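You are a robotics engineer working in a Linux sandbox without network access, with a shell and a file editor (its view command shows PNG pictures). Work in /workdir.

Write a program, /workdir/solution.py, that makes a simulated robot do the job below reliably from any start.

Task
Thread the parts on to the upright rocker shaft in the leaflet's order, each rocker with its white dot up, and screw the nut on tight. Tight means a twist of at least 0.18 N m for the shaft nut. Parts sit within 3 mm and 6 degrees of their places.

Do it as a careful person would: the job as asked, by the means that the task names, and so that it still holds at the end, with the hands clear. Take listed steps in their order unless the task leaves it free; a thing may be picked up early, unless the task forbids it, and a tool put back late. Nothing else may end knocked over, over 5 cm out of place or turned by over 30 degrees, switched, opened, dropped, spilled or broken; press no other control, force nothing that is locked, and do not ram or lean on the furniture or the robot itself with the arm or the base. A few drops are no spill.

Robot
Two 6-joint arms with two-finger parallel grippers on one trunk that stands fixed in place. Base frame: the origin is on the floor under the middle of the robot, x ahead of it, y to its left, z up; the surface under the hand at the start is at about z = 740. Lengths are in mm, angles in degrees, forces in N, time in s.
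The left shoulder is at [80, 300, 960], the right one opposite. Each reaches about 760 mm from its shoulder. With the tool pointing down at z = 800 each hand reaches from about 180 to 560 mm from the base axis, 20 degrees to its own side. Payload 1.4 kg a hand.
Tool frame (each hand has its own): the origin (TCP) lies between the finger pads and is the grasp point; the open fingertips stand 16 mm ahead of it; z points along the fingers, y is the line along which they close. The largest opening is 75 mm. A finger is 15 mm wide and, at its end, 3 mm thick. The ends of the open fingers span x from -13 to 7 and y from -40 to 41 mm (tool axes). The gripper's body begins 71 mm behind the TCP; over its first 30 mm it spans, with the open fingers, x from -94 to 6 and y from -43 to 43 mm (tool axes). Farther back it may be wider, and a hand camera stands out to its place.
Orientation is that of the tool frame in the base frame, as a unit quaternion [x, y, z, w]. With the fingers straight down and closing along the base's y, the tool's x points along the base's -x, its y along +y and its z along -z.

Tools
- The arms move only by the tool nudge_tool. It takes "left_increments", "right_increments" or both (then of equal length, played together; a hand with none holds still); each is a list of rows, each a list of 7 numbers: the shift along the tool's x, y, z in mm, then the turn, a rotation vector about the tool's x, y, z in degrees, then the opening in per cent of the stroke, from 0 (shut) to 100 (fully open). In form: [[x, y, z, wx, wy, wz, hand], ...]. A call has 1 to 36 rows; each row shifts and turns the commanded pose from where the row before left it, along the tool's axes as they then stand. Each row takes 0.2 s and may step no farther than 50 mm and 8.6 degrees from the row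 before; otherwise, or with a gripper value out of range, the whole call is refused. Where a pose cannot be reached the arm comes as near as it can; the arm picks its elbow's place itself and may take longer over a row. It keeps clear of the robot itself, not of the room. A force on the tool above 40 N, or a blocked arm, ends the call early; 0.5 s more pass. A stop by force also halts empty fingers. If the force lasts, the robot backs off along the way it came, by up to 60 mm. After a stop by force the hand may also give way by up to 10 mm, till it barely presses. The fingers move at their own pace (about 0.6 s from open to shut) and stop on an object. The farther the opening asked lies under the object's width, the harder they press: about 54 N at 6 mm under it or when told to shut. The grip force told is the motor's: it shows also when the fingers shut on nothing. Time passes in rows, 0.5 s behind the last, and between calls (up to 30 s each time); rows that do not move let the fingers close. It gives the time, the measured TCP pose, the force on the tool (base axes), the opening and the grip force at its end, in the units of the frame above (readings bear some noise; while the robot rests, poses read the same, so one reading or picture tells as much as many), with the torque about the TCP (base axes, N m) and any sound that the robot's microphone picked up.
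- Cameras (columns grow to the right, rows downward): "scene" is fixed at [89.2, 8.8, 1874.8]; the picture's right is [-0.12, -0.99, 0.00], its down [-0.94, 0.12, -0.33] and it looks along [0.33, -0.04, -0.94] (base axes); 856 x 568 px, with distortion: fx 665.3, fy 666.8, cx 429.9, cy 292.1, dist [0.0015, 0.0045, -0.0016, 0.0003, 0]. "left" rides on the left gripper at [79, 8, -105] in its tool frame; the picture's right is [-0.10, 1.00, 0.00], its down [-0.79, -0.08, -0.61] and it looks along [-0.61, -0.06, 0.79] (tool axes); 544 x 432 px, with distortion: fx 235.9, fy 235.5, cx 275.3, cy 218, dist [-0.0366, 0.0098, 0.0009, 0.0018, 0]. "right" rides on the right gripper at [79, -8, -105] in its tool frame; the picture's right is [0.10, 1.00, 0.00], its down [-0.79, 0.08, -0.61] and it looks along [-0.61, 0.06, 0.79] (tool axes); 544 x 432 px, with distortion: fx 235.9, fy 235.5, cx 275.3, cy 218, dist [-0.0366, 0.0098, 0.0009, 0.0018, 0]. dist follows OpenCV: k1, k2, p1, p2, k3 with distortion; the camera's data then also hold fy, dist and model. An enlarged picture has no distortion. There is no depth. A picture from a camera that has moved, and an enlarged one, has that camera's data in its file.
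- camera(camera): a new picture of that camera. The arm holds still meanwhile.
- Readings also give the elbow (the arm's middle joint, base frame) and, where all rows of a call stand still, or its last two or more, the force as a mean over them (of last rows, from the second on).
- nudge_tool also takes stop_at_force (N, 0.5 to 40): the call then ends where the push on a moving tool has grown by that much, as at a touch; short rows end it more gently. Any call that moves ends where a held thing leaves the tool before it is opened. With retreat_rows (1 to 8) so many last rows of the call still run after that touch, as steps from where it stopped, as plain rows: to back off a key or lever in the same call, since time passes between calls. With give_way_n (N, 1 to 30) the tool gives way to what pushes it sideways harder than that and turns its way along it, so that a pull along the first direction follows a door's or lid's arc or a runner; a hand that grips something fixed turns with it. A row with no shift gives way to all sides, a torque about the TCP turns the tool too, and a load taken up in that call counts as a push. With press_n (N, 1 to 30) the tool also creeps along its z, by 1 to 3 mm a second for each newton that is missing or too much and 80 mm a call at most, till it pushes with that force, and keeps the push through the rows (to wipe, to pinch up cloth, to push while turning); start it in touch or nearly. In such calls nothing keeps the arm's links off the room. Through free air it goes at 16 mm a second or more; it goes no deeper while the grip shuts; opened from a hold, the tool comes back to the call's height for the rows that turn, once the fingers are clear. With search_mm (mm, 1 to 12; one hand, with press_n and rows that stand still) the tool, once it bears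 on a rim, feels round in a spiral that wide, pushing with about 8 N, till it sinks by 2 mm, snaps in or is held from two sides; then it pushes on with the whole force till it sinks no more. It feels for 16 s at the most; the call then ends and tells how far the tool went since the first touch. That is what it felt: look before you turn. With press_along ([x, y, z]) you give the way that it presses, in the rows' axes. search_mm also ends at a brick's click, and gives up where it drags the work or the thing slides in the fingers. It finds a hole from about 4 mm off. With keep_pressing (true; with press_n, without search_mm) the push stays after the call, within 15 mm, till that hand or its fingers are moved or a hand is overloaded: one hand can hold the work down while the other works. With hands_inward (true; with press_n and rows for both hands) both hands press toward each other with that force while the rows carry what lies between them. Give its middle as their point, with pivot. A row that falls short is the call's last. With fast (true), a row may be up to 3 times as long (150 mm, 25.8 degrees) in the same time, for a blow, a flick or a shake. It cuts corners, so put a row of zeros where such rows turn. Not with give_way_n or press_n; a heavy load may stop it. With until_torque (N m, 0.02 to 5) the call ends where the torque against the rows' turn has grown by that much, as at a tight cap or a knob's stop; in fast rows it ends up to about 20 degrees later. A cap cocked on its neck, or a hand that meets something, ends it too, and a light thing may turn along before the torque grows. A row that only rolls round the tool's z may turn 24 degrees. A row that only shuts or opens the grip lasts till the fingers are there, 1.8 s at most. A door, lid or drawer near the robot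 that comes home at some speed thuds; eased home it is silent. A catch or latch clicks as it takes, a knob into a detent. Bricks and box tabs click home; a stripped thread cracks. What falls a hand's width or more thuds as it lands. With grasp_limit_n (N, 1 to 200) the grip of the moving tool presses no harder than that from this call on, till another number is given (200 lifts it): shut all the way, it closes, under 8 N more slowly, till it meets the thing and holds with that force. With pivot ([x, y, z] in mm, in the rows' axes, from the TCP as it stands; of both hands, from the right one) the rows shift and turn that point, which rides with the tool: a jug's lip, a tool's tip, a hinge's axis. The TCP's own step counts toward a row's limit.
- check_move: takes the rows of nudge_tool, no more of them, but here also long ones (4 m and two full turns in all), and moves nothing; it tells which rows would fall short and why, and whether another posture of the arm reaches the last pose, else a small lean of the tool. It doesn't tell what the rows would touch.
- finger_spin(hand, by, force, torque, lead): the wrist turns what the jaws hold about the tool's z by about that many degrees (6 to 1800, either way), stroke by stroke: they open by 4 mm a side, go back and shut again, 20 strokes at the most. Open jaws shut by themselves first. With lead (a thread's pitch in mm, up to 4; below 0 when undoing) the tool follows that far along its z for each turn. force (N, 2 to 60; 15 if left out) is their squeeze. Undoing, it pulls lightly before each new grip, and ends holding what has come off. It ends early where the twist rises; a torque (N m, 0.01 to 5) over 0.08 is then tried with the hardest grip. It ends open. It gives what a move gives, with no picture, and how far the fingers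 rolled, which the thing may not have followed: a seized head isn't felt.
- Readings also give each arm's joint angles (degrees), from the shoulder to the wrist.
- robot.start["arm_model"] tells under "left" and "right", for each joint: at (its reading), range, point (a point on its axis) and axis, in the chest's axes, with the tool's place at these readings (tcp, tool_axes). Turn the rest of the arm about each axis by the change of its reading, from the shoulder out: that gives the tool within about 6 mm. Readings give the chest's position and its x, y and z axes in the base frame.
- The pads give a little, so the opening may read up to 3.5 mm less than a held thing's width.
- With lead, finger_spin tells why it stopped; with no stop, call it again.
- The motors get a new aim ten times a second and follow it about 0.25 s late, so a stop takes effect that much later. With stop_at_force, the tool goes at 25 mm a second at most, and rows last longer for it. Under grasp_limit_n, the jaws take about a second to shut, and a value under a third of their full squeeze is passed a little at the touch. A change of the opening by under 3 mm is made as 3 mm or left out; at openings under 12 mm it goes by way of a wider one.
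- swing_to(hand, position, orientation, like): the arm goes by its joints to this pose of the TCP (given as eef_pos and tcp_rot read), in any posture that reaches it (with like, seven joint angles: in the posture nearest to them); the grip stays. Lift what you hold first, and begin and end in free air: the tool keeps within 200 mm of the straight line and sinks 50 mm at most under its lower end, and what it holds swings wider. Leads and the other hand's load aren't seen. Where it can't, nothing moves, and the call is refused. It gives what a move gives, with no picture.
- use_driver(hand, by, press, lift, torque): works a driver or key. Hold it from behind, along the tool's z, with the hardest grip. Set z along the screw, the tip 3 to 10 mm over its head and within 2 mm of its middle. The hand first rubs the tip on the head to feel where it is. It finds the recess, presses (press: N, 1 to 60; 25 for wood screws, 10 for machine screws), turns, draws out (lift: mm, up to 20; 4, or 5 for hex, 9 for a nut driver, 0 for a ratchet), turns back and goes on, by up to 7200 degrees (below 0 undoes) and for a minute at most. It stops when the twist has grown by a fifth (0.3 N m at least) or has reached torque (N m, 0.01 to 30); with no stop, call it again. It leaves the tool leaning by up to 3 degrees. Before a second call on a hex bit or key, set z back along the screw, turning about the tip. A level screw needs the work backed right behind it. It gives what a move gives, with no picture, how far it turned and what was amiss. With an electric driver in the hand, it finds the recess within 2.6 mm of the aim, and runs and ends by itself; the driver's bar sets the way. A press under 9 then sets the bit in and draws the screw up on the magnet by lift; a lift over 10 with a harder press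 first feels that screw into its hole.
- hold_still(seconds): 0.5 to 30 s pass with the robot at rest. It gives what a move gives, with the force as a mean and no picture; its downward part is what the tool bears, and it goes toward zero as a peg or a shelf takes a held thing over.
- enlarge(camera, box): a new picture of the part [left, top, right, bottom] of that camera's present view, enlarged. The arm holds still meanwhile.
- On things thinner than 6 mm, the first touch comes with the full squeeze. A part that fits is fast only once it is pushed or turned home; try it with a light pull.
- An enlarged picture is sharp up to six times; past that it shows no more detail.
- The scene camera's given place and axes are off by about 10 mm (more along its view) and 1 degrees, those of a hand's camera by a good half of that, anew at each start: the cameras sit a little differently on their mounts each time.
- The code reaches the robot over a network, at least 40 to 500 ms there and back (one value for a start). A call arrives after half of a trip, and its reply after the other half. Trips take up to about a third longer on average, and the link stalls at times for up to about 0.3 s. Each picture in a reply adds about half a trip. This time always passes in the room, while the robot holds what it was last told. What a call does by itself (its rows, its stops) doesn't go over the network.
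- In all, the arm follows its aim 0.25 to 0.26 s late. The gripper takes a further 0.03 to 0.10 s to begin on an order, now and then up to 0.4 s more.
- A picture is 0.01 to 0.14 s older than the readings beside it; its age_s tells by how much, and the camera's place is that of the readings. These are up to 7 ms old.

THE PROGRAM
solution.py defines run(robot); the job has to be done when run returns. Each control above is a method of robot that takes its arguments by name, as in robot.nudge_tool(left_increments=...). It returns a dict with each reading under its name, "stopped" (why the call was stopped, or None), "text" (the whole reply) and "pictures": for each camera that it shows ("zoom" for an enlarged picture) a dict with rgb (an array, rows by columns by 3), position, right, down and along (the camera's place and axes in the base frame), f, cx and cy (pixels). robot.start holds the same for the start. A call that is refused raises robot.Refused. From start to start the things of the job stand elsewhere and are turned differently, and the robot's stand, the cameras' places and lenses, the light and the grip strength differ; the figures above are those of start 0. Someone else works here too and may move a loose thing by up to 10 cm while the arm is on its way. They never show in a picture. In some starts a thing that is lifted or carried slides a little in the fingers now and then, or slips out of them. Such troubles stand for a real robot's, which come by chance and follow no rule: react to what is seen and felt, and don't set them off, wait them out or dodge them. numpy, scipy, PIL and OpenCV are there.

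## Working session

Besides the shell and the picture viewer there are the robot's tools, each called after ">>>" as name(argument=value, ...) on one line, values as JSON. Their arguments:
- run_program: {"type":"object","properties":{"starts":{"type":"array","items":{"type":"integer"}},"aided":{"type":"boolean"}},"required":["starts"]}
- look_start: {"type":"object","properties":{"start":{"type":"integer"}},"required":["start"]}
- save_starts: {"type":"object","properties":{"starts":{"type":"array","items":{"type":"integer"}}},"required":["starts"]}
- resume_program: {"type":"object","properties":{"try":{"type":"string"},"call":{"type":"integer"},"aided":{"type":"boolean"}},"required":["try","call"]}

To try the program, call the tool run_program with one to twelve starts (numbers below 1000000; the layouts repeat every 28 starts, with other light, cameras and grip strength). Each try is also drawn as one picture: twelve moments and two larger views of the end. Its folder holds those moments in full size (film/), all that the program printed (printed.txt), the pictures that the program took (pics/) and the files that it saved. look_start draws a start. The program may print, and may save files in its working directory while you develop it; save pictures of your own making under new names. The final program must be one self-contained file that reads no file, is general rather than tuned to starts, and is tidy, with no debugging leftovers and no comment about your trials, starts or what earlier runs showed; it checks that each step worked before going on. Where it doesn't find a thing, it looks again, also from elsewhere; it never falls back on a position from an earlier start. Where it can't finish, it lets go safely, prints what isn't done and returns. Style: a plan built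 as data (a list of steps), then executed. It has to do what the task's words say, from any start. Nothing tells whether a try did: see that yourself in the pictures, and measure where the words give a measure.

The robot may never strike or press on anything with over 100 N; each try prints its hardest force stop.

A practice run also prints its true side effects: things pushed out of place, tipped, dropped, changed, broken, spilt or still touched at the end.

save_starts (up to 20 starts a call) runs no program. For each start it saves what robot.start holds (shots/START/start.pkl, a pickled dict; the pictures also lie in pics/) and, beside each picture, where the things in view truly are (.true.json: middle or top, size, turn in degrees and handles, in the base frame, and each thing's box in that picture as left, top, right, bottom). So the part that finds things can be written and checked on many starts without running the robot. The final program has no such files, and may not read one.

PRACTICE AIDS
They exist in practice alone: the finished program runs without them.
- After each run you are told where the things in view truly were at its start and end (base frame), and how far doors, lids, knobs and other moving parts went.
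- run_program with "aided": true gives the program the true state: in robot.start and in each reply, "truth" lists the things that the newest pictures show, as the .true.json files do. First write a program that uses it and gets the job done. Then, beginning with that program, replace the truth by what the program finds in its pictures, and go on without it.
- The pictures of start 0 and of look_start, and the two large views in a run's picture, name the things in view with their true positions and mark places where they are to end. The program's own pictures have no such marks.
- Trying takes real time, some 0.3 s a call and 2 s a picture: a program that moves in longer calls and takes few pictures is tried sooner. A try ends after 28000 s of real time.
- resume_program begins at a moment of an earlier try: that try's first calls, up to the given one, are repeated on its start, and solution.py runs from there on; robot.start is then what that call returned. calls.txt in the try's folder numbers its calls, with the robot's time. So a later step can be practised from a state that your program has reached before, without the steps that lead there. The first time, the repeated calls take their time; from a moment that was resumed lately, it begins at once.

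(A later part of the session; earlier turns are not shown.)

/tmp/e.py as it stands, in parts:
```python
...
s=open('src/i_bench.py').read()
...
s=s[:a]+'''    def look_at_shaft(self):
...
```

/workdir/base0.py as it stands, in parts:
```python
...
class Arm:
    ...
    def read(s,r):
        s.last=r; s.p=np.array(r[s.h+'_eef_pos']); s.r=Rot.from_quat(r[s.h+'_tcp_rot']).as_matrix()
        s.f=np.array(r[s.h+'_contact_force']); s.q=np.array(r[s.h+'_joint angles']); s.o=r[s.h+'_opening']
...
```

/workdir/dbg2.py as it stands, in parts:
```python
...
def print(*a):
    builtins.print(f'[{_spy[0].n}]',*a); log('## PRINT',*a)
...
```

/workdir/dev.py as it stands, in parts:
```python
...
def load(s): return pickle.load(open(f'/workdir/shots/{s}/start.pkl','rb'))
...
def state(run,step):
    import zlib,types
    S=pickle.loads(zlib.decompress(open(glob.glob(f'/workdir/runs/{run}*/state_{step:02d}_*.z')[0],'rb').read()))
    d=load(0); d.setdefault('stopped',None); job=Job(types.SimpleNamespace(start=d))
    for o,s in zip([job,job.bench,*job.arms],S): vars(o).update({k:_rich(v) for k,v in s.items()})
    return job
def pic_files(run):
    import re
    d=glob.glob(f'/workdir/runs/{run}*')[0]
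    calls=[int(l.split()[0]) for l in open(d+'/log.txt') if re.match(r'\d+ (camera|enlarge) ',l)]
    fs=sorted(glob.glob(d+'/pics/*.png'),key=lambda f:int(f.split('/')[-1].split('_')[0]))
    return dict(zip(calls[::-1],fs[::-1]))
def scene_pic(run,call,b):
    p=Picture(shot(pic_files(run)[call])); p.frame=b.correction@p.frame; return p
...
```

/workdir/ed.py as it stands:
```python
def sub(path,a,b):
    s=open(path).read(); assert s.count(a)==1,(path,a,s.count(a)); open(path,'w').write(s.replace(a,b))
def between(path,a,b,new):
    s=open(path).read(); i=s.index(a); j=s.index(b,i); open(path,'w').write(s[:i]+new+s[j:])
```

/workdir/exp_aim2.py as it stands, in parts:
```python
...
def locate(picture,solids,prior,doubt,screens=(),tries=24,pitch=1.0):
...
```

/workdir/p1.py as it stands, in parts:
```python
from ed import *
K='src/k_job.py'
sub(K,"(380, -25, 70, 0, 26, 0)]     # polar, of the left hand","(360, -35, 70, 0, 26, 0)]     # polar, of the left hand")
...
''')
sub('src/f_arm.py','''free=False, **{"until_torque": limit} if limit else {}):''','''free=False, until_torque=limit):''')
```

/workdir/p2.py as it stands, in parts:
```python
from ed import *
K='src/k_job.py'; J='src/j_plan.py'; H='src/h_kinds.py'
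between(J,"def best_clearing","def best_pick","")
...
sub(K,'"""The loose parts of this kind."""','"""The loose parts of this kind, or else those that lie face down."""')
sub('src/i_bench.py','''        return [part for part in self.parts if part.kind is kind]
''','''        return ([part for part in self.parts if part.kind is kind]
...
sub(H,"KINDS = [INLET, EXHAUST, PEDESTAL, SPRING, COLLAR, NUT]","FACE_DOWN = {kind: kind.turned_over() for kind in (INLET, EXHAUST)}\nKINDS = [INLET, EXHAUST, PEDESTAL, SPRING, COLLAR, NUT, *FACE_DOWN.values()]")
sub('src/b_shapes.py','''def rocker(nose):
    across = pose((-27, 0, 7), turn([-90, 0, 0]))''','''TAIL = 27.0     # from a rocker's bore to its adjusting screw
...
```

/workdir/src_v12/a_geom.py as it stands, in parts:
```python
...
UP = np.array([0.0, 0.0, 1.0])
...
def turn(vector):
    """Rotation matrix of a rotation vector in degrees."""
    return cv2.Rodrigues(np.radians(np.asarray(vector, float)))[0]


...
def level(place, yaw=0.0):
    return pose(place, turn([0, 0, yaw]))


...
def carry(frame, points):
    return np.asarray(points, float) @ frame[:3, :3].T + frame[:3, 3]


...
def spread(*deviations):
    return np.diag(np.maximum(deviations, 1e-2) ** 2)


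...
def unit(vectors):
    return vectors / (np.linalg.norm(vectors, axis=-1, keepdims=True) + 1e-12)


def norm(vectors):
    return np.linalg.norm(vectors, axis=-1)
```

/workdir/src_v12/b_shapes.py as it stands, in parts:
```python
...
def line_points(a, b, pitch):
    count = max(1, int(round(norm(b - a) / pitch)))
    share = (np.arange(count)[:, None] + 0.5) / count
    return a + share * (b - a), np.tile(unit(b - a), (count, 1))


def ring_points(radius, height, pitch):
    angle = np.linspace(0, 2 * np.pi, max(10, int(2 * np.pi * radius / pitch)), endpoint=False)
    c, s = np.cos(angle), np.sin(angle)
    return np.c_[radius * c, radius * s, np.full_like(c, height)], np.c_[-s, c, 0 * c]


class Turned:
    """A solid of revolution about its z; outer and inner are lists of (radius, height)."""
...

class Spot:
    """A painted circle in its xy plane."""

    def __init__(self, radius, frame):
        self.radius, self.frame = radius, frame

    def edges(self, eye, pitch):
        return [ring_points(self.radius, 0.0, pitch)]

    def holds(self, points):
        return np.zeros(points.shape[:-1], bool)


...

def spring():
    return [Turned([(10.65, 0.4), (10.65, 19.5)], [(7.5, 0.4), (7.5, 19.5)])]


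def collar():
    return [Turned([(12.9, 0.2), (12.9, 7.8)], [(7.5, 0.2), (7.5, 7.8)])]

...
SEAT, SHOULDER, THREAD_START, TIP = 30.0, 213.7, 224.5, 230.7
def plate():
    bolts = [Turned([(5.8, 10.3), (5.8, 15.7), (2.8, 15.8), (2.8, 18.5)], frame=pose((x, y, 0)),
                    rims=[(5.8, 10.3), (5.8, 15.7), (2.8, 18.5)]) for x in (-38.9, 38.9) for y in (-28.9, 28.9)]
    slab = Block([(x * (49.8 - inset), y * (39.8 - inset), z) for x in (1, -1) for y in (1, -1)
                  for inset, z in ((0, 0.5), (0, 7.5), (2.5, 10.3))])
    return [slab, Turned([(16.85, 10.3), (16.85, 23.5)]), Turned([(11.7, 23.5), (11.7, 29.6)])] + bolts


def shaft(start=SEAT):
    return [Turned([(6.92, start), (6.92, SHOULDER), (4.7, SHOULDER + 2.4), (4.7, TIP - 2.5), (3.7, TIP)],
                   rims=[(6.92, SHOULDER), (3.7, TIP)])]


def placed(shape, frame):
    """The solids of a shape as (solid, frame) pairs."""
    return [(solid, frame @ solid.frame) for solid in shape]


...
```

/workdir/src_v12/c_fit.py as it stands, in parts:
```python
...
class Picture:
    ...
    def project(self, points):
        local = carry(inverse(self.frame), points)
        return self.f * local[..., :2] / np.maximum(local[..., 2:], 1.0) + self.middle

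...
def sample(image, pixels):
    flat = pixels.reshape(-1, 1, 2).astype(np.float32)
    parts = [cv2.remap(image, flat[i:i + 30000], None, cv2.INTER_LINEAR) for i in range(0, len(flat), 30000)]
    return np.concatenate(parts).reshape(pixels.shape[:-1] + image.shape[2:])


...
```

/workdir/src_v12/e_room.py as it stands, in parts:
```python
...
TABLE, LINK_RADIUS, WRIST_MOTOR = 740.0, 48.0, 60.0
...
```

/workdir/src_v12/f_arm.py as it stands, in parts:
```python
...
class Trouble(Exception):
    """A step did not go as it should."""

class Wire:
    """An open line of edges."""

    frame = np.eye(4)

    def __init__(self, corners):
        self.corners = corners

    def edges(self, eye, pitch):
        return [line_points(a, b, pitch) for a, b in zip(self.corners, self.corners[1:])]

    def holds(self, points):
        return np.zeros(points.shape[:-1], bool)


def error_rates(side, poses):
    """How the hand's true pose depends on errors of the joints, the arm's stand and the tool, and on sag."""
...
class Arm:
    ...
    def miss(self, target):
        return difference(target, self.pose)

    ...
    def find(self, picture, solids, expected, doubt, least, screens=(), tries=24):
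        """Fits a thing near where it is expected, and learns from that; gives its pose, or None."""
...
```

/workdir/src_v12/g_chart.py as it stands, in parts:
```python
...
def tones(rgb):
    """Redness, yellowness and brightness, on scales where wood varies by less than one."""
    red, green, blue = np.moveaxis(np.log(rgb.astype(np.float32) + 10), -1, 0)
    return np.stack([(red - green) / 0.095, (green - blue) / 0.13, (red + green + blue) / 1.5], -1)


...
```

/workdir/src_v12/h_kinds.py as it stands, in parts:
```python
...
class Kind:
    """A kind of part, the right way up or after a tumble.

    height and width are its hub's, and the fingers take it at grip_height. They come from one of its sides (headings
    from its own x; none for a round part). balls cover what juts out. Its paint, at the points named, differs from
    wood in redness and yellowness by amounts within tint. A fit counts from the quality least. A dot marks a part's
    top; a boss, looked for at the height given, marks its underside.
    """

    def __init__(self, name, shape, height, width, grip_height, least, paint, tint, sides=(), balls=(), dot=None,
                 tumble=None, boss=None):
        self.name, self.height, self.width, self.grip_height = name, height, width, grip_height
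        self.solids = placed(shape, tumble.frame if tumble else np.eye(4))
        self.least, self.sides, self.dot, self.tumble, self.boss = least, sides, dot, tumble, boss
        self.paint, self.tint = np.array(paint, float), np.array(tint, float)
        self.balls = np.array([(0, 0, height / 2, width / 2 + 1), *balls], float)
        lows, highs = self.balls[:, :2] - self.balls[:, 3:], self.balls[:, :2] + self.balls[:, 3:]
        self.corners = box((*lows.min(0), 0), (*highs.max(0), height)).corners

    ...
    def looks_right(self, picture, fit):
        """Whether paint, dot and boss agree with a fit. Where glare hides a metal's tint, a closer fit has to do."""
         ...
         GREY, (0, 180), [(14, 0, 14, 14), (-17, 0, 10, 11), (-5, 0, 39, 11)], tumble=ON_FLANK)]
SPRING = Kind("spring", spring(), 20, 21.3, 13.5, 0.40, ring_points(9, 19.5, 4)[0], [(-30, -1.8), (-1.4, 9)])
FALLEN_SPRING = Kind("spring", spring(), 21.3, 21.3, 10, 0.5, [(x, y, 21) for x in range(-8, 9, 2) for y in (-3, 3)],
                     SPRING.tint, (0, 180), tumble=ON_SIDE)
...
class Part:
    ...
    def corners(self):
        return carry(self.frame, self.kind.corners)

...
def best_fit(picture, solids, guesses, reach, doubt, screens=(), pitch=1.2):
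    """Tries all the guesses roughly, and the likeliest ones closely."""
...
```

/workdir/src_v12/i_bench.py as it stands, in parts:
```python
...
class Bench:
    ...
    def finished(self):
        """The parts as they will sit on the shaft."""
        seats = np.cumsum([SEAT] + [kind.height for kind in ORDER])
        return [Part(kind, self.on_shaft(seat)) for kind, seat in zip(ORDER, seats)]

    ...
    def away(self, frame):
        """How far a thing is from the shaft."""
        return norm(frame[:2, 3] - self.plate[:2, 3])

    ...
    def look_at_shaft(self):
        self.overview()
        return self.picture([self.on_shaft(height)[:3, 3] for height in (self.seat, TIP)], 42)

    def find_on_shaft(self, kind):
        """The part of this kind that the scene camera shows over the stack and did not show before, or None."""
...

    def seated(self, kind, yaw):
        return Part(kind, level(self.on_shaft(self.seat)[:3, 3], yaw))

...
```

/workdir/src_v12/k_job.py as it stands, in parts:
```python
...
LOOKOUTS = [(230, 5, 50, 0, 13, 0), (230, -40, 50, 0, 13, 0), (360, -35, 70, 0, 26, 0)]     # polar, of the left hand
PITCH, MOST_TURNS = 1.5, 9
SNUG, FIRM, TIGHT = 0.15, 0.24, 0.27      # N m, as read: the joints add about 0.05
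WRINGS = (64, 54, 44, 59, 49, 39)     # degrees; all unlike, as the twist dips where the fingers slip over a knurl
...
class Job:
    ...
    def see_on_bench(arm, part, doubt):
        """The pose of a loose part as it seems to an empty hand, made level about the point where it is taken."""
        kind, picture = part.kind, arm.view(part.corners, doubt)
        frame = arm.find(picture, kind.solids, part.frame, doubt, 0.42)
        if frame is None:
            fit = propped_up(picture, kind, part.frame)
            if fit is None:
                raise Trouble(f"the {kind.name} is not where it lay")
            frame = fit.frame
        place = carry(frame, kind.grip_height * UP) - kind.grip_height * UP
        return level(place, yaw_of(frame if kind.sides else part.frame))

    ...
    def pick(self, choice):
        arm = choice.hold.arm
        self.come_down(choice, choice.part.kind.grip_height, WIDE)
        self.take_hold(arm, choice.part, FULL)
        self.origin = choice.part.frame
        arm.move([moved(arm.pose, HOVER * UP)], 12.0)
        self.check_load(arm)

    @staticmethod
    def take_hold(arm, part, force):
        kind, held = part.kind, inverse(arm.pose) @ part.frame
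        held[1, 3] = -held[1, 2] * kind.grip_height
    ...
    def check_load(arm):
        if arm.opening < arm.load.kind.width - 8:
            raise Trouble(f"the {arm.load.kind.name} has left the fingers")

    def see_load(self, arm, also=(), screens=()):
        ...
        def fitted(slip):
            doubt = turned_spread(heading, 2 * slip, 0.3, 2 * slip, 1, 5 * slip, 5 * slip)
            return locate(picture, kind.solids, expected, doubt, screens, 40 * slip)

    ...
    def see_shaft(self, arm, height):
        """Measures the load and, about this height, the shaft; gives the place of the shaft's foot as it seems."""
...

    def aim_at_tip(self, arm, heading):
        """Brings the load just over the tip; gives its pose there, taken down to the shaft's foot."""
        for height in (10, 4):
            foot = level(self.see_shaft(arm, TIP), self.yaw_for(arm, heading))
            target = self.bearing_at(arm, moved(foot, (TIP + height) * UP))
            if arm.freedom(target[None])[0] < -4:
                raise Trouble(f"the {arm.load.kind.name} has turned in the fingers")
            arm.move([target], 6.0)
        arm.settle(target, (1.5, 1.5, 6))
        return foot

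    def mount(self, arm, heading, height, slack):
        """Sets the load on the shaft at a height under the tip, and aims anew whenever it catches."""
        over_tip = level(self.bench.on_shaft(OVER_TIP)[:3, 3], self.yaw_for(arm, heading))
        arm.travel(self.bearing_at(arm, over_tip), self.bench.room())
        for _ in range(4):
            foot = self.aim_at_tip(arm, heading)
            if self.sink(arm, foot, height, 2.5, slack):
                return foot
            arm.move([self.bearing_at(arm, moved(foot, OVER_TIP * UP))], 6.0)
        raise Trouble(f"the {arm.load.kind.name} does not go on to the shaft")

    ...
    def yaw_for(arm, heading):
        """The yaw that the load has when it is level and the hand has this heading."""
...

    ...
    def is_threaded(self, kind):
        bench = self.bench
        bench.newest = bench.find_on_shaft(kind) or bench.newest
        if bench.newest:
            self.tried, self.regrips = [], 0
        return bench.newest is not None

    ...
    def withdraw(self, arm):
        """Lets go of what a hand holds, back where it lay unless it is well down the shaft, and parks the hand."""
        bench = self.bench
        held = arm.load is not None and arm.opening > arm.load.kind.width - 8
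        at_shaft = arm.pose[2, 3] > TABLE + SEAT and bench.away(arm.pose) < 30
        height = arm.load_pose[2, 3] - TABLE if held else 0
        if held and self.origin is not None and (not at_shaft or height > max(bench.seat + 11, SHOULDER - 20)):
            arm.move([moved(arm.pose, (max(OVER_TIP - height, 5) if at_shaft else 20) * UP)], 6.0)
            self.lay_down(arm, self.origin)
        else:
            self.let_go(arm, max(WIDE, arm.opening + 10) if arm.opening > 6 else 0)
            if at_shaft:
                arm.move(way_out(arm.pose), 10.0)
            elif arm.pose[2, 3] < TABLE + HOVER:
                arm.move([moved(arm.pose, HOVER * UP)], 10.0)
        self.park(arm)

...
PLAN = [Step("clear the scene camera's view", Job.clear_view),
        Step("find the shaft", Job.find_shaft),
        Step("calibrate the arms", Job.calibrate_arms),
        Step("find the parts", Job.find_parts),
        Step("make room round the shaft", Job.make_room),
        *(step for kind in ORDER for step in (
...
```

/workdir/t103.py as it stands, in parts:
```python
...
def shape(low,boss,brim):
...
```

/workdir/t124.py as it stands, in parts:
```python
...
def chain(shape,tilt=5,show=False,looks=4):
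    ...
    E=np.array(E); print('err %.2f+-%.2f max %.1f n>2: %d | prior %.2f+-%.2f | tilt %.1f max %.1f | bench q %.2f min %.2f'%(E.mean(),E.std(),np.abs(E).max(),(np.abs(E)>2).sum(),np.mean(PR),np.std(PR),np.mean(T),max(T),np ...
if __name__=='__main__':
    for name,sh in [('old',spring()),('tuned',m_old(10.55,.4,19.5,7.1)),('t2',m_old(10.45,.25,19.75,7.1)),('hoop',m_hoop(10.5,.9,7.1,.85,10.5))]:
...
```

View /workdir/view/a.png

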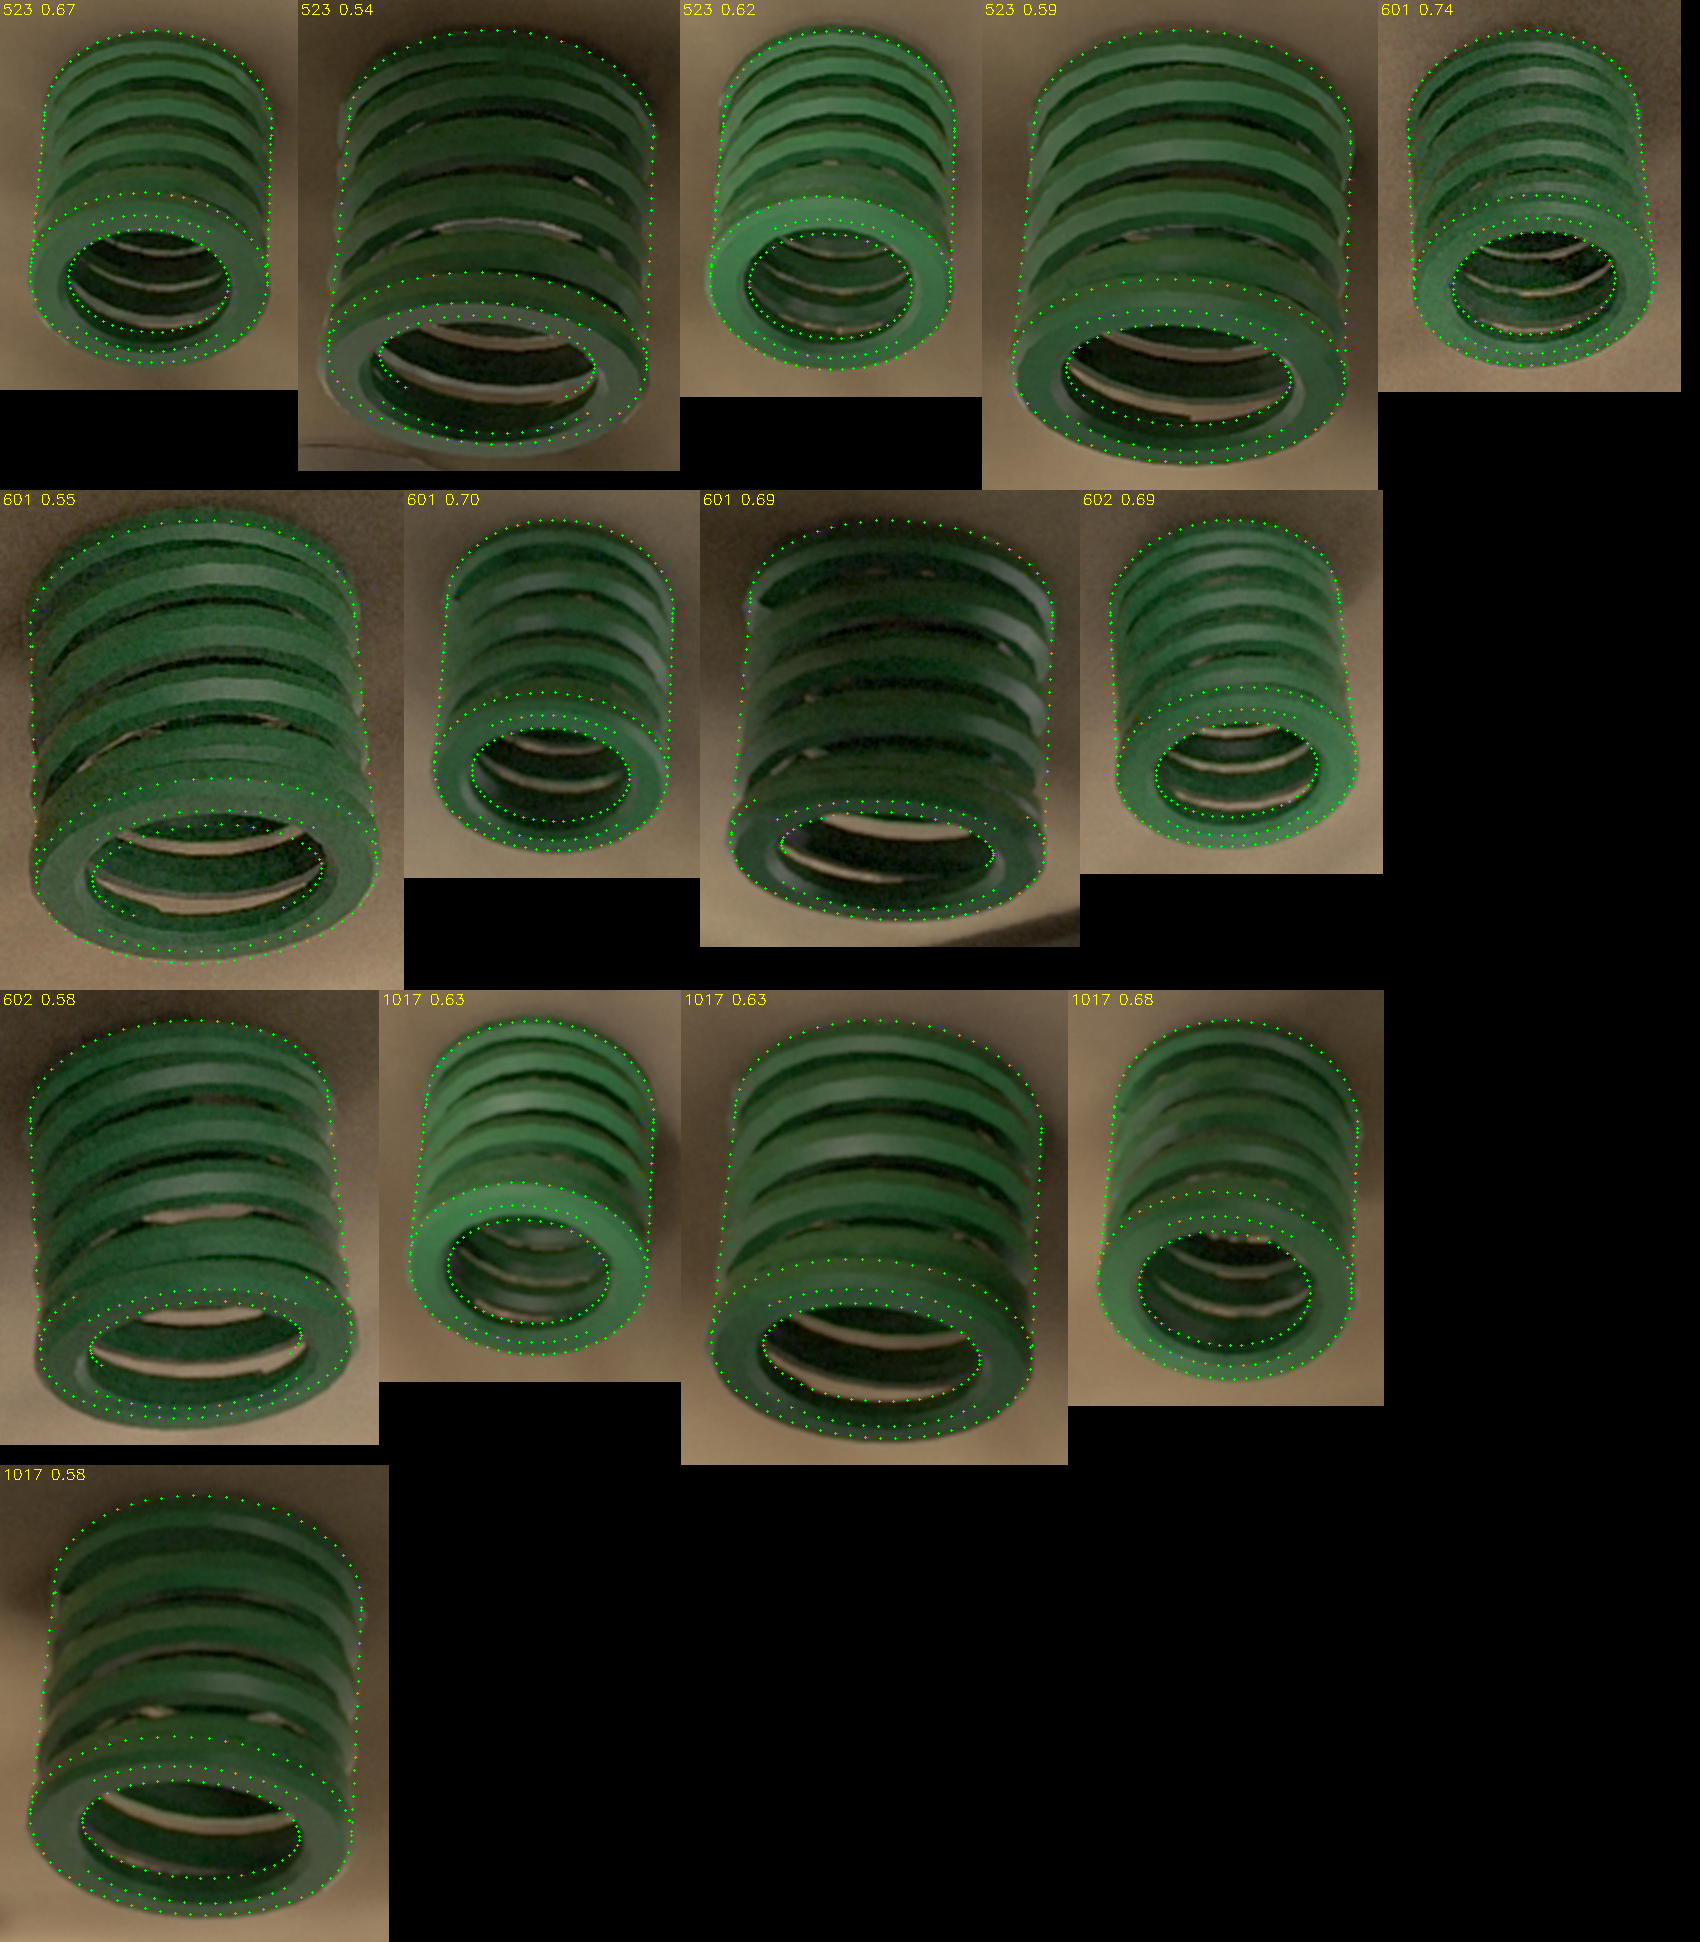

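```bash
cd /workdir && cat > t126.py <<'E'
from t124 import *
from multiprocessing import Pool
class Fillet:
    frame=np.eye(4)
    def __init__(s,radius,height,out,up,crease): s.radius,s.height,s.out,s.up,s.crease=radius,height,out,up,crease
    def edges(s,eye,pitch):
        p,t=ring_points(s.radius-s.out,s.height-s.up,pitch); corner=np.cross(t,UP)*s.out+UP*s.up; n=unit(np.cross(t,eye-p)); k=(n*corner).sum(1,keepdims=True); rho=abs(s.up)
        ok=np.abs(k[:,0])>=rho*.9; n=n*np.sign(k)
        if s.crease: n[~ok]=unit(corner)[~ok]; ok[:]=True
        return [((p+rho*n)[ok],t[ok])]
    def holds(s,p): return np.zeros(p.shape[:-1],bool)
def m_fil(R=10.6,b=1.,B=7.1,c=.8,S=None,crease=0,inner=1):
    S=S or R
    return [Turned([(S-b,0),(S,b),(S,20-b),(S-b,20)],[(B+c,0),(B,c),(B,20-c),(B+c,20)],rims=[]),Fillet(R,0,b,-b,crease),Fillet(R,20,b,b,crease),Fillet(B,20,-c,c,inner)]
def job(a):
    import io,contextlib
    o=io.StringIO()
    with contextlib.redirect_stdout(o): chain(m_fil(*a))
    return f'{a} '+o.getvalue()
if __name__=='__main__':
    A=[(R,b,7.1,.8,None,cr,inn) for R,b in ((10.5,.9),(10.65,1.1),(10.8,1.4)) for cr,inn in ((0,0),(0,1),(1,1))]
    with Pool(2) as p:
        for r in p.imap(job,A): print(r,end='',flush=True)
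E
time OMP_NUM_THREADS=1 OPENBLAS_NUM_THREADS=1 timeout 300 python3 t126.py
```

```text
(10.5, 0.9, 7.1, 0.8, None, 0, 0) err -0.02+-0.67 max 1.7 n>2: 0 | prior -0.25+-1.15 | tilt 0.8 max 7.8 | bench q 0.69 min 0.48
(10.5, 0.9, 7.1, 0.8, None, 0, 1) err -0.34+-0.87 max 3.6 n>2: 6 | prior -0.61+-1.18 | tilt 1.2 max 7.7 | bench q 0.64 min 0.56
(10.5, 0.9, 7.1, 0.8, None, 1, 1) err -0.03+-0.84 max 2.5 n>2: 2 | prior -0.88+-1.43 | tilt 1.4 max 7.8 | bench q 0.57 min 0.51
(10.65, 1.1, 7.1, 0.8, None, 0, 0) err -0.28+-0.79 max 3.6 n>2: 2 | prior -0.35+-1.20 | tilt 0.8 max 5.6 | bench q 0.67 min 0.43
(10.65, 1.1, 7.1, 0.8, None, 0, 1) err -0.62+-0.92 max 3.7 n>2: 11 | prior -0.73+-1.26 | tilt 1.2 max 6.1 | bench q 0.64 min 0.58
(10.65, 1.1, 7.1, 0.8, None, 1, 1) err -0.45+-0.90 max 3.7 n>2: 6 | prior -1.14+-1.35 | tilt 1.5 max 7.7 | bench q 0.58 min 0.50
(10.8, 1.4, 7.1, 0.8, None, 0, 0) err -0.73+-1.38 max 6.3 n>2: 10 | prior -0.73+-1.42 | tilt 1.3 max 6.0 | bench q 0.60 min 0.49
(10.8, 1.4, 7.1, 0.8, None, 0, 1) err -0.83+-1.11 max 3.6 n>2: 19 | prior -0.94+-1.32 | tilt 1.6 max 7.1 | bench q 0.58 min 0.52
(10.8, 1.4, 7.1, 0.8, None, 1, 1) err -0.84+-1.28 max 3.9 n>2: 22 | prior -1.39+-1.66 | tilt 2.0 max 7.4 | bench q 0.57 min 0.43
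real	0m49.847s
user	1m28.569s
sys	0m2.017s
```

```bash
cd /workdir && sed -n '/^def tones/,/^$/p' src/g_chart.py && cat ed.py && python3 - <<'E'
from ed import sub
sub('src/b_shapes.py','''class Spot:
    """A painted circle in its xy plane."""

    def __init__(self, radius, frame):
        self.radius, self.frame = radius, frame

    def edges(self, eye, pitch):
        return [ring_points(self.radius, 0.0, pitch)]

    def holds(self, points):
        return np.zeros(points.shape[:-1], bool)
''','''class Bodiless:
    """Edges that hide nothing."""

    frame = np.eye(4)

    def holds(self, points):
        return np.zeros(points.shape[:-1], bool)


class Wire(Bodiless):
    """An open line of edges."""

    def __init__(self, corners):
        self.corners = corners

    def edges(self, eye, pitch):
        return [line_points(a, b, pitch) for a, b in zip(self.corners, self.corners[1:])]


class Spot(Bodiless):
    """A painted circle in its xy plane."""

    def __init__(self, radius, frame):
        self.radius, self.frame = radius, frame

    def edges(self, eye, pitch):
        return [ring_points(self.radius, 0.0, pitch)]


class Fillet(Bodiless):
    """A rounded rim that faces out or in (1 or -1) and up or down. It shows only where it is seen in profile."""

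    def __init__(self, radius, height, rounding, out, up):
        self.radius, self.height, self.rounding, self.out, self.up = radius, height, rounding, out, up

    def edges(self, eye, pitch):
        core, along = ring_points(self.radius - self.out * self.rounding, self.height - self.up * self.rounding, pitch)
        across = unit(np.cross(along, eye - core))
        facing = (across * (self.out * np.cross(along, UP) + self.up * UP)).sum(1)
        shows = np.abs(facing) > 0.9
        return [((core + self.rounding * np.sign(facing)[:, None] * across)[shows], along[shows])]
''')
sub('src/f_arm.py','''class Wire:
    """An open line of edges."""

    frame = np.eye(4)

    def __init__(self, corners):
        self.corners = corners

    def edges(self, eye, pitch):
        return [line_points(a, b, pitch) for a, b in zip(self.corners, self.corners[1:])]

    def holds(self, points):
        return np.zeros(points.shape[:-1], bool)


''','')
sub('src/b_shapes.py','''    return [Turned([(10.65, 0.4), (10.65, 19.5)], [(7.5, 0.4), (7.5, 19.5)])]
''','''    return [Turned([(9.6, 0), (10.5, 0.9), (10.5, 19.1), (9.6, 20)], [(7.9, 0), (7.1, 0.8), (7.1, 19.2), (7.9, 20)],
                   rims=[]), Fillet(10.5, 0, 0.9, 1, -1), Fillet(10.5, 20, 0.9, 1, 1), Fillet(7.1, 20, 0.8, -1, 1)]
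''')
sub('src/i_bench.py','''    def seated(self, kind, yaw):''','''    def has_grown(self):
        """Whether the scene camera shows anything round the shaft, over the stack, that it did not show before."""
        rings = np.array([ring_points(10, height, 2)[0] for height in np.arange(self.seat + 8, TIP + 9, 3)])
        now, before = (tones(sample(picture.rgb, picture.project(carry(self.plate, rings))))
                       for picture in (self.look_at_shaft(), self.earlier))
        return np.median(norm(now - before), axis=1).max() > 1.5

    def seated(self, kind, yaw):''')
sub('src/k_job.py','''        bench.newest = bench.find_on_shaft(kind) or bench.newest
        if bench.newest:
''','''        bench.newest = bench.find_on_shaft(kind) or (bench.newest if bench.newest and bench.has_grown() else None)
        if bench.newest:
''')
sub('src/k_job.py','''    def aim_at_tip(self, arm, heading):
        """Brings the load just over the tip; gives its pose there, taken down to the shaft's foot."""
        for height in (10, 4):
            foot = level(self.see_shaft(arm, TIP), self.yaw_for(arm, heading))
''','''    def aim_at_tip(self, arm, heading, beyond):
        """Brings the load over the tip, or so far beyond it; gives its pose there, taken down to the shaft's foot."""
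        for height in (10, 4):
            foot = level(self.see_shaft(arm, TIP) + turn(UP * heading)[:, 0] * beyond, self.yaw_for(arm, heading))
''')
sub('src/k_job.py','''        """Sets the load on the shaft at a height under the tip, and aims anew whenever it catches."""
''','''        """Sets the load on the shaft at a height under the tip. Where it catches, it is aimed anew, and then a little
        nearer and farther, since the camera judges distance least well."""
''')
sub('src/k_job.py','''        for _ in range(4):
            foot = self.aim_at_tip(arm, heading)
''','''        for beyond in (0, 0, -2, 2):
            foot = self.aim_at_tip(arm, heading, beyond)
''')
sub('src/k_job.py','''        self.check_load(arm)
        return arm.miss(target)[2] >= -slack
''','''        self.check_load(arm)
        if norm(arm.miss(target)[:2]) > OFF_SHAFT:
            raise Trouble(f"the {arm.load.kind.name} has gone beside the shaft")
        return arm.miss(target)[2] >= -slack
''')
sub('src/k_job.py','''PITCH, MOST_TURNS = 1.5, 9
''','''OFF_SHAFT = 8     # a part in the hand that is farther aside than this cannot be round the shaft
PITCH, MOST_TURNS = 1.5, 9
''')
sub('src/k_job.py','''        if held and self.origin is not None and (not at_shaft or height > max(bench.seat + 11, SHOULDER - 20)):
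''','''        well_down = held and bench.away(arm.load_pose) < OFF_SHAFT and height < max(bench.seat + 11, SHOULDER - 20)
        if held and self.origin is not None and not well_down:
''')
E
awk 'length>120{print FILENAME": "FNR}' src/*.py
cat > t127.py <<'E'
from dev import *
import re,copy
from multiprocessing import Pool
OLD=[Turned([(10.65, 0.4), (10.65, 19.5)], [(7.5, 0.4), (7.5, 19.5)])]
def one(d):
    run=d.split('/')[1]; out=[]
    try: pf=pic_files(run); b=state(run,int(sorted(glob.glob(d+'/state_*'))[-1].split('state_')[1][:2])).bench; b.plate[0]
    except Exception: return out
    last=None; prev=None; step=0; S=placed(shaft(),b.plate); nl=0
    for l in open(d+'/log.txt'):
        m=re.match(r"(\d+) enlarge (.*scene)?",l)
        if m: last=int(m[1]) if m[2] else None
        m=re.match(r'## STEP (\d+) (thread|start)',l)
        if m: step=int(m[1]); prev=last if step>5 else None
        m=re.match(r"## lump .*\('spring ?(FALLEN\d*)?', array\(\[ *(-?\d+)\., +(-?\d+)\.\]\), (-?\d+)",l)
        if m and last in pf and (nl<2 or m[1]):
            nl+=1; kind=FALLEN_SPRING if m[1] else SPRING; p=scene_pic(run,last,b); place=[int(m[2]),int(m[3]),740.]; r=[]
            for k in (SPRING,FALLEN_SPRING):
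                G=[level(place,y) for y in (range(0,360,10) if k.sides else [0])]
                for sol in (placed(OLD,k.tumble.frame if k.tumble else np.eye(4)),k.solids):
                    f=best_fit(p,sol,G,25,spread(20,20,0,0,0,20),S); r.append(f.quality*k.looks_right(p,f))
            out.append(('fallen' if m[1] else 'bench',run,*r))
        m=re.match(r'## stack (.*?) (None|\[.*?\]) truth',l)
        if m and prev in pf and last in pf:
            i=(step-5)//2; b.stack=b.finished[:i]; b.earlier=scene_pic(run,prev,b); p=scene_pic(run,last,b); b.look_at_shaft=lambda:p
            if b.earlier.f!=p.f or (b.earlier.middle!=p.middle).any(): continue
            rings = np.array([ring_points(10, height, 2)[0] for height in np.arange(b.seat + 8, TIP + 9, 3)])
            now, before = (tones(sample(q.rgb, q.project(carry(b.plate, rings)))) for q in (p, b.earlier))
            out.append(('grown' if m[2]!='None' else 'same',run,m[1],np.median(norm(now-before),axis=1).max()))
            if m[1]=='spring':
                o=copy.copy(SPRING); o.solids=placed(OLD,np.eye(4)); r=[b.find_on_shaft(k) for k in (o,SPRING)]
                out.append(('shaft' if m[2]!='None' else 'noshaft',run,*[v for q in r for v in ((q.likeness,q.frame[2,3]-TABLE-b.seat) if q else (0,0))]))
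    return out
if __name__=='__main__':
    ds=[d for d in sorted(glob.glob('runs/0[4-9]*')) if glob.glob(d+'/state_*') and (d>'runs/066' or 'spring FALLEN' in open(d+'/log.txt').read())]
    with Pool(2) as pool: R=sum(pool.map(one,ds),[])
    pickle.dump(R,open('r127.pkl','wb')); print(len(ds))
    for k in ('bench','fallen','shaft','noshaft'):
        A=np.array([r[2:] for r in R if r[0]==k],float)
        if len(A): print(k,len(A)); print(np.percentile(A,[0,5,50,95,100],axis=0).T)
    for k in ('grown','same'):
        for n in sorted({r[2] for r in R if r[0]==k}):
            A=[r[3] for r in R if r[0]==k and r[2]==n]; print(k,n,len(A),np.percentile(A,[0,5,50,95,100]))
E
time OMP_NUM_THREADS=1 OPENBLAS_NUM_THREADS=1 timeout 500 python3 t127.py
```

```text
def tones(rgb):
    """Redness, yellowness and brightness, on scales where wood varies by less than one."""
    red, green, blue = np.moveaxis(np.log(rgb.astype(np.float32) + 10), -1, 0)
    return np.stack([(red - green) / 0.095, (green - blue) / 0.13, (red + green + blue) / 1.5], -1)

def sub(path,a,b):
    s=open(path).read(); assert s.count(a)==1,(path,a,s.count(a)); open(path,'w').write(s.replace(a,b))
def between(path,a,b,new):
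    s=open(path).read(); i=s.index(a); j=s.index(b,i); open(path,'w').write(s[:i]+new+s[j:])
59
bench 74
[[0.58 0.7  0.96 0.99 0.99]
 [0.55 0.68 0.77 0.84 0.99]
 [0.   0.   0.48 0.7  0.71]
 [0.   0.   0.57 0.93 0.95]]
fallen 52
[[0.95 0.95 0.97 0.98 0.99]
 [0.85 0.87 0.9  0.95 0.97]
 [0.65 0.65 0.66 0.68 0.71]
 [0.75 0.76 0.77 0.78 0.79]]
shaft 38
[[ 0.92  0.92  0.96  0.99  1.  ]
 [-1.29 -0.45  0.84  2.16  2.8 ]
 [ 0.82  0.83  0.95  1.01  1.03]
 [-2.47 -1.19  0.35  1.53  2.2 ]]
noshaft 2
[[0. 0. 0. 0. 0.]
 [0. 0. 0. 0. 0.]
 [0. 0. 0. 0. 0.]
 [0. 0. 0. 0. 0.]]
grown blue inlet rocker 42 [4.92 5.11 5.98 7.9  8.65]
grown collar 19 [2.22 2.5  7.09 7.84 7.85]
grown nut 47 [3.77 5.66 6.72 7.42 8.79]
grown pedestal 59 [1.57 1.73 3.29 3.92 4.03]
grown red exhaust rocker 62 [ 5.77  6.21  7.6  10.06 10.69]
grown spring 38 [ 9.86 10.34 12.38 13.93 14.53]
same blue inlet rocker 3 [0.07 0.08 0.17 0.18 0.18]
same nut 20 [0.14 0.16 0.2  0.24 0.25]
same pedestal 3 [0.13 0.13 0.13 0.22 0.23]
same red exhaust rocker 6 [0.12 0.13 0.16 0.18 0.18]
same spring 2 [0.16 0.16 0.17 0.17 0.17]
real	0m42.860s
user	0m57.336s
sys	0m1.680s
```

```bash
cd /workdir && python3 - <<'E'
from ed import sub
sub('src/i_bench.py','axis=1).max() > 1.5','axis=1).max() > 0.8')
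sub('src/b_shapes.py','''def spring():
''','''def spring():
    return [Turned([(10.65, 0.4), (10.65, 19.5)], [(7.5, 0.4), (7.5, 19.5)])]


def spring_up_close():
''')
sub('src/h_kinds.py','''    top; a boss, looked for at the height given, marks its underside.
''','''    top; a boss, looked for at the height given, marks its underside. Up close it may need a finer shape.
''')
sub('src/h_kinds.py','tumble=None, boss=None):','tumble=None, boss=None, finer=None):')
sub('src/h_kinds.py','''        self.least, self.sides,''','''        self.close_solids = placed(finer, np.eye(4)) if finer else self.solids
        self.least, self.sides,''')
sub('src/h_kinds.py','''[(-30, -1.8), (-1.4, 9)])
''','''[(-30, -1.8), (-1.4, 9)],
              finer=spring_up_close())
''')
sub('src/k_job.py','arm.find(picture, kind.solids, part.frame, doubt, 0.42)','arm.find(picture, kind.close_solids, part.frame, doubt, 0.42)')
sub('src/k_job.py','return locate(picture, kind.solids, expected','return locate(picture, kind.close_solids, expected')
E
awk 'length>120{print FILENAME": "FNR}' src/*.py
cat > t128.py <<'E'
from t126 import *
if __name__=='__main__':
    chain(spring_up_close(),show=True,looks=6); chain(spring(),looks=6)
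    for sh in (spring(),spring_up_close()):
        S=placed(sh,np.eye(4)); Q=[locate(pic(b['pic']),S,b['prior'],b['doubt'],(),24).quality for s in RAW for b in RAW[s] if b['who']=='see_on_bench']
        print(np.sort(Q)[:8],np.median(Q))
    A=[(10.45,.8,7.1,.8),(10.55,.9,7.1,.8),(10.5,.75,7.1,.8),(10.5,.9,7.25,.8),(10.5,.9,7.25,.5),(10.5,.9,7.1,.8,10.6),(10.4,.8,7.2,.7,10.6),(10.5,.9,7.4,.8)]
    with Pool(2) as p:
        for r in p.imap(job,A): print(r,end='',flush=True)
E
time OMP_NUM_THREADS=1 OPENBLAS_NUM_THREADS=1 timeout 300 python3 t128.py
```

```text
    523 bq 0.54 -4.0 [-1.3 -0.1 -0.1  0.5  0.9  1.1] [1. 0. 0. 0. 1. 1.]
    509 bq 0.69 0.3 [ 0.5 -0.2 -1.  -1.5 -2.4 -3.6] [8. 5. 5. 5. 5. 6.]
    -1051 bq 0.67 -0.2 [0.4 0.6] [0. 0.]
err -0.00+-0.72 max 3.6 n>2: 2 | prior -0.25+-1.15 | tilt 0.8 max 7.8 | bench q 0.69 min 0.48
err -0.75+-1.01 max 3.4 n>2: 21 | prior -1.17+-1.52 | tilt 1.8 max 6.5 | bench q 0.69 min 0.51
[0.09 0.51 0.52 0.57 0.59 0.59 0.63 0.64] 0.8096657780048531
[0.08 0.48 0.52 0.52 0.54 0.54 0.56 0.58] 0.7963631094824803
(10.45, 0.8, 7.1, 0.8) err -0.54+-1.18 max 4.8 n>2: 13 | prior -0.52+-1.28 | tilt 1.3 max 6.8 | bench q 0.64 min 0.46
(10.55, 0.9, 7.1, 0.8) err -0.61+-0.89 max 3.7 n>2: 10 | prior -0.73+-1.28 | tilt 1.1 max 6.3 | bench q 0.66 min 0.50
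(10.5, 0.75, 7.1, 0.8) err -0.69+-0.83 max 3.8 n>2: 7 | prior -0.69+-1.21 | tilt 1.1 max 7.8 | bench q 0.68 min 0.53
(10.5, 0.9, 7.25, 0.8) err -0.41+-1.26 max 5.0 n>2: 13 | prior -0.68+-1.22 | tilt 1.4 max 7.8 | bench q 0.63 min 0.56
(10.5, 0.9, 7.25, 0.5) err -0.55+-1.17 max 4.7 n>2: 13 | prior -0.76+-1.22 | tilt 1.4 max 7.7 | bench q 0.63 min 0.58
(10.5, 0.9, 7.1, 0.8, 10.6) err -0.42+-0.90 max 3.7 n>2: 6 | prior -0.68+-1.17 | tilt 1.1 max 7.1 | bench q 0.62 min 0.56
(10.4, 0.8, 7.2, 0.7, 10.6) err -0.56+-1.17 max 5.0 n>2: 10 | prior -0.81+-1.15 | tilt 1.5 max 7.8 | bench q 0.61 min 0.53
(10.5, 0.9, 7.4, 0.8) err -0.23+-0.98 max 3.5 n>2: 6 | prior -0.78+-1.47 | tilt 1.2 max 7.7 | bench q 0.63 min 0.54
real	1m16.939s
user	1m50.103s
sys	0m2.879s
```

```bash
cd /workdir && sed -i 's/crease=0,inner=1/crease=0,inner=0/' t126.py && sed -i '3,6d' t128.py && time OMP_NUM_THREADS=1 OPENBLAS_NUM_THREADS=1 timeout 300 python3 t128.py
```

```text
(10.45, 0.8, 7.1, 0.8) err 0.03+-0.63 max 1.4 n>2: 0 | prior -0.10+-1.04 | tilt 0.7 max 5.0 | bench q 0.70 min 0.52
(10.55, 0.9, 7.1, 0.8) err -0.36+-0.82 max 3.7 n>2: 4 | prior -0.27+-1.12 | tilt 0.9 max 6.1 | bench q 0.71 min 0.47
(10.5, 0.75, 7.1, 0.8) err -0.42+-0.86 max 4.7 n>2: 4 | prior -0.32+-1.08 | tilt 0.7 max 5.8 | bench q 0.71 min 0.42
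(10.5, 0.9, 7.25, 0.8) err 0.01+-0.81 max 3.5 n>2: 2 | prior -0.12+-1.05 | tilt 0.8 max 6.0 | bench q 0.72 min 0.52
(10.5, 0.9, 7.25, 0.5) err -0.03+-0.67 max 1.7 n>2: 0 | prior -0.18+-1.09 | tilt 0.7 max 4.8 | bench q 0.69 min 0.49
(10.5, 0.9, 7.1, 0.8, 10.6) err -0.41+-1.35 max 6.3 n>2: 8 | prior -0.46+-1.43 | tilt 1.0 max 6.0 | bench q 0.67 min 0.47
(10.4, 0.8, 7.2, 0.7, 10.6) err -0.22+-0.92 max 3.6 n>2: 4 | prior -0.26+-1.20 | tilt 1.1 max 6.2 | bench q 0.65 min 0.44
(10.5, 0.9, 7.4, 0.8) err 0.03+-1.12 max 4.8 n>2: 5 | prior -0.12+-1.10 | tilt 0.6 max 5.0 | bench q 0.73 min 0.52
real	0m38.334s
user	1m10.655s
sys	0m2.085s
```

```bash
cd /workdir && python3 - <<'E'
from ed import sub,between
between('src/b_shapes.py','def spring_up_close():','def collar','''def spring_up_close():
    outer, inner = [(9.65, 0), (10.45, 0.8), (10.45, 19.2), (9.65, 20)], [(7.9, 0), (7.1, 0.8), (7.1, 19.2), (7.9, 20)]
    return [Turned(outer, inner, rims=[]),
            Fillet(10.45, 0, 0.8, 1, -1), Fillet(10.45, 20, 0.8, 1, 1), Fillet(7.1, 20, 0.8, -1, 1)]


''')
E
awk 'length>120{print FILENAME": "FNR}' src/*.py; python3 -c "
from t124 import *
chain(spring_up_close(),show=True,looks=6)"
cat > exp_off.py <<'E'

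def experiment(job):
    aim,thread,biases=Job.aim_at_tip,Job.thread,[8.0,13.0]
    def biased(job,kind):
        b=biases.pop(0) if biases else 0; print('bias',b)
        Job.aim_at_tip=lambda s,a,h,beyond: aim(s,a,h,b or beyond)
        thread(job,kind)
    print(_co(job,PLAN[19]._replace(act=biased)),_co(job,PLAN[20]))
E
./resume.sh 091_start1051 19 exp_off.py
```

```text
    523 bq 0.57 -3.9 [-1.2 -0.2 -0.1  0.5  0.9  1. ] [1. 0. 0. 0. 1. 1.]
    509 bq 0.70 0.3 [ 0.5 -0.1 -0.9 -1.4 -2.3 -3.7] [0. 5. 5. 5. 5. 6.]
    -1051 bq 0.72 -0.1 [0.4 0.6] [0. 0.]
err 0.02+-0.70 max 3.7 n>2: 2 | prior -0.10+-1.04 | tilt 0.7 max 5.8 | bench q 0.70 min 0.52
resume 091_start1051 call 372
```

>>> resume_program(try="091_start1051", call=372, aided=true)

```text
start 1051: the program ran to its end; ended at 1126 s after 105 calls; force stops 0; side effects: none; picture: runs/094_start1051/film.png
truly, at the start (base frame, mm): inlet rocker middle [336.0, 3.0, 747.0], turned 55.0 degrees; shaft pedestal middle [634.0, -95.0, 749.0], turned 14.0 degrees; exhaust rocker middle [534.0, -205.0, 747.0], turned 103.0 degrees; spacer spring middle [596.0, 63.0, 750.0], turned 142.0 degrees; inlet rocker middle [352.0, 112.0, 747.0], turned -141.0 degrees; shaft pedestal middle [473.0, -13.0, 749.0], turned -144.0 degrees; exhaust rocker middle [353.0, -93.0, 747.0], turned 84.0 degrees; spacer spring middle [350.0, -309.0, 750.0], turned 75.0 degrees; inlet rocker middle [443.0, 119.0, 747.0], turned 67.0 degrees; shaft pedestal middle [531.0, 68.0, 749.0], turned 14.0 degrees; exhaust rocker middle [431.0, -335.0, 747.0], turned 29.0 degrees; end collar middle [598.0, -11.0, 744.0], turned 48.0 degrees; shaft nut middle [517.0, -333.0, 747.0], turned -73.0 degrees; new spacer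 middle [395.0, -480.0, 746.0], turned 90.0 degrees; new nozzle middle [485.0, -480.0, 767.0], turned 90.0 degrees; rusty spacer middle [585.0, -480.0, 746.0], turned 90.0 degrees
truly, at the end (base frame, mm): inlet rocker middle [336.0, 3.0, 747.0], turned 55.0 degrees; shaft pedestal middle [634.0, -95.0, 749.0], turned 14.0 degrees; exhaust rocker middle [616.0, -230.0, 747.0], turned 97.0 degrees; spacer spring middle [455.0, -110.0, 892.0], turned -111.0 degrees; inlet rocker middle [455.0, -112.0, 777.0], turned -88.0 degrees; shaft pedestal middle [446.0, -110.0, 793.0], turned -90.0 degrees; exhaust rocker middle [456.0, -114.0, 809.0], turned -88.0 degrees; spacer spring middle [455.0, -110.0, 826.0], turned 42.0 degrees; inlet rocker middle [455.0, -113.0, 843.0], turned -88.0 degrees; shaft pedestal middle [446.0, -110.0, 859.0], turned -88.0 degrees; exhaust rocker middle [455.0, -115.0, 875.0], turned -88.0 degrees; end collar middle [599.0, -11.0, 744.0], turned 48.0 degrees; shaft nut middle [517.0, -333.0, 747.0], turned -73.0 degrees; new spacer middle [395.0, -480.0, 746.0], turned 90.0 degrees; right spares cupboard door middle [529.0, 538.0, 920.0], turned to 0.0 degrees (shut 0.0, open 105.0)
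truly, parts that move: right spares cupboard door turns from 0 (shut) to 105 (open) degrees: 0 at the start, 0 to 0 on the way, 0 at the end
[374] bias 8.0
[393] thread on a spring: the spring has gone beside the shaft
[416] bias 13.0
[446] bias 0
[477] True True
[477] cpu 60
```

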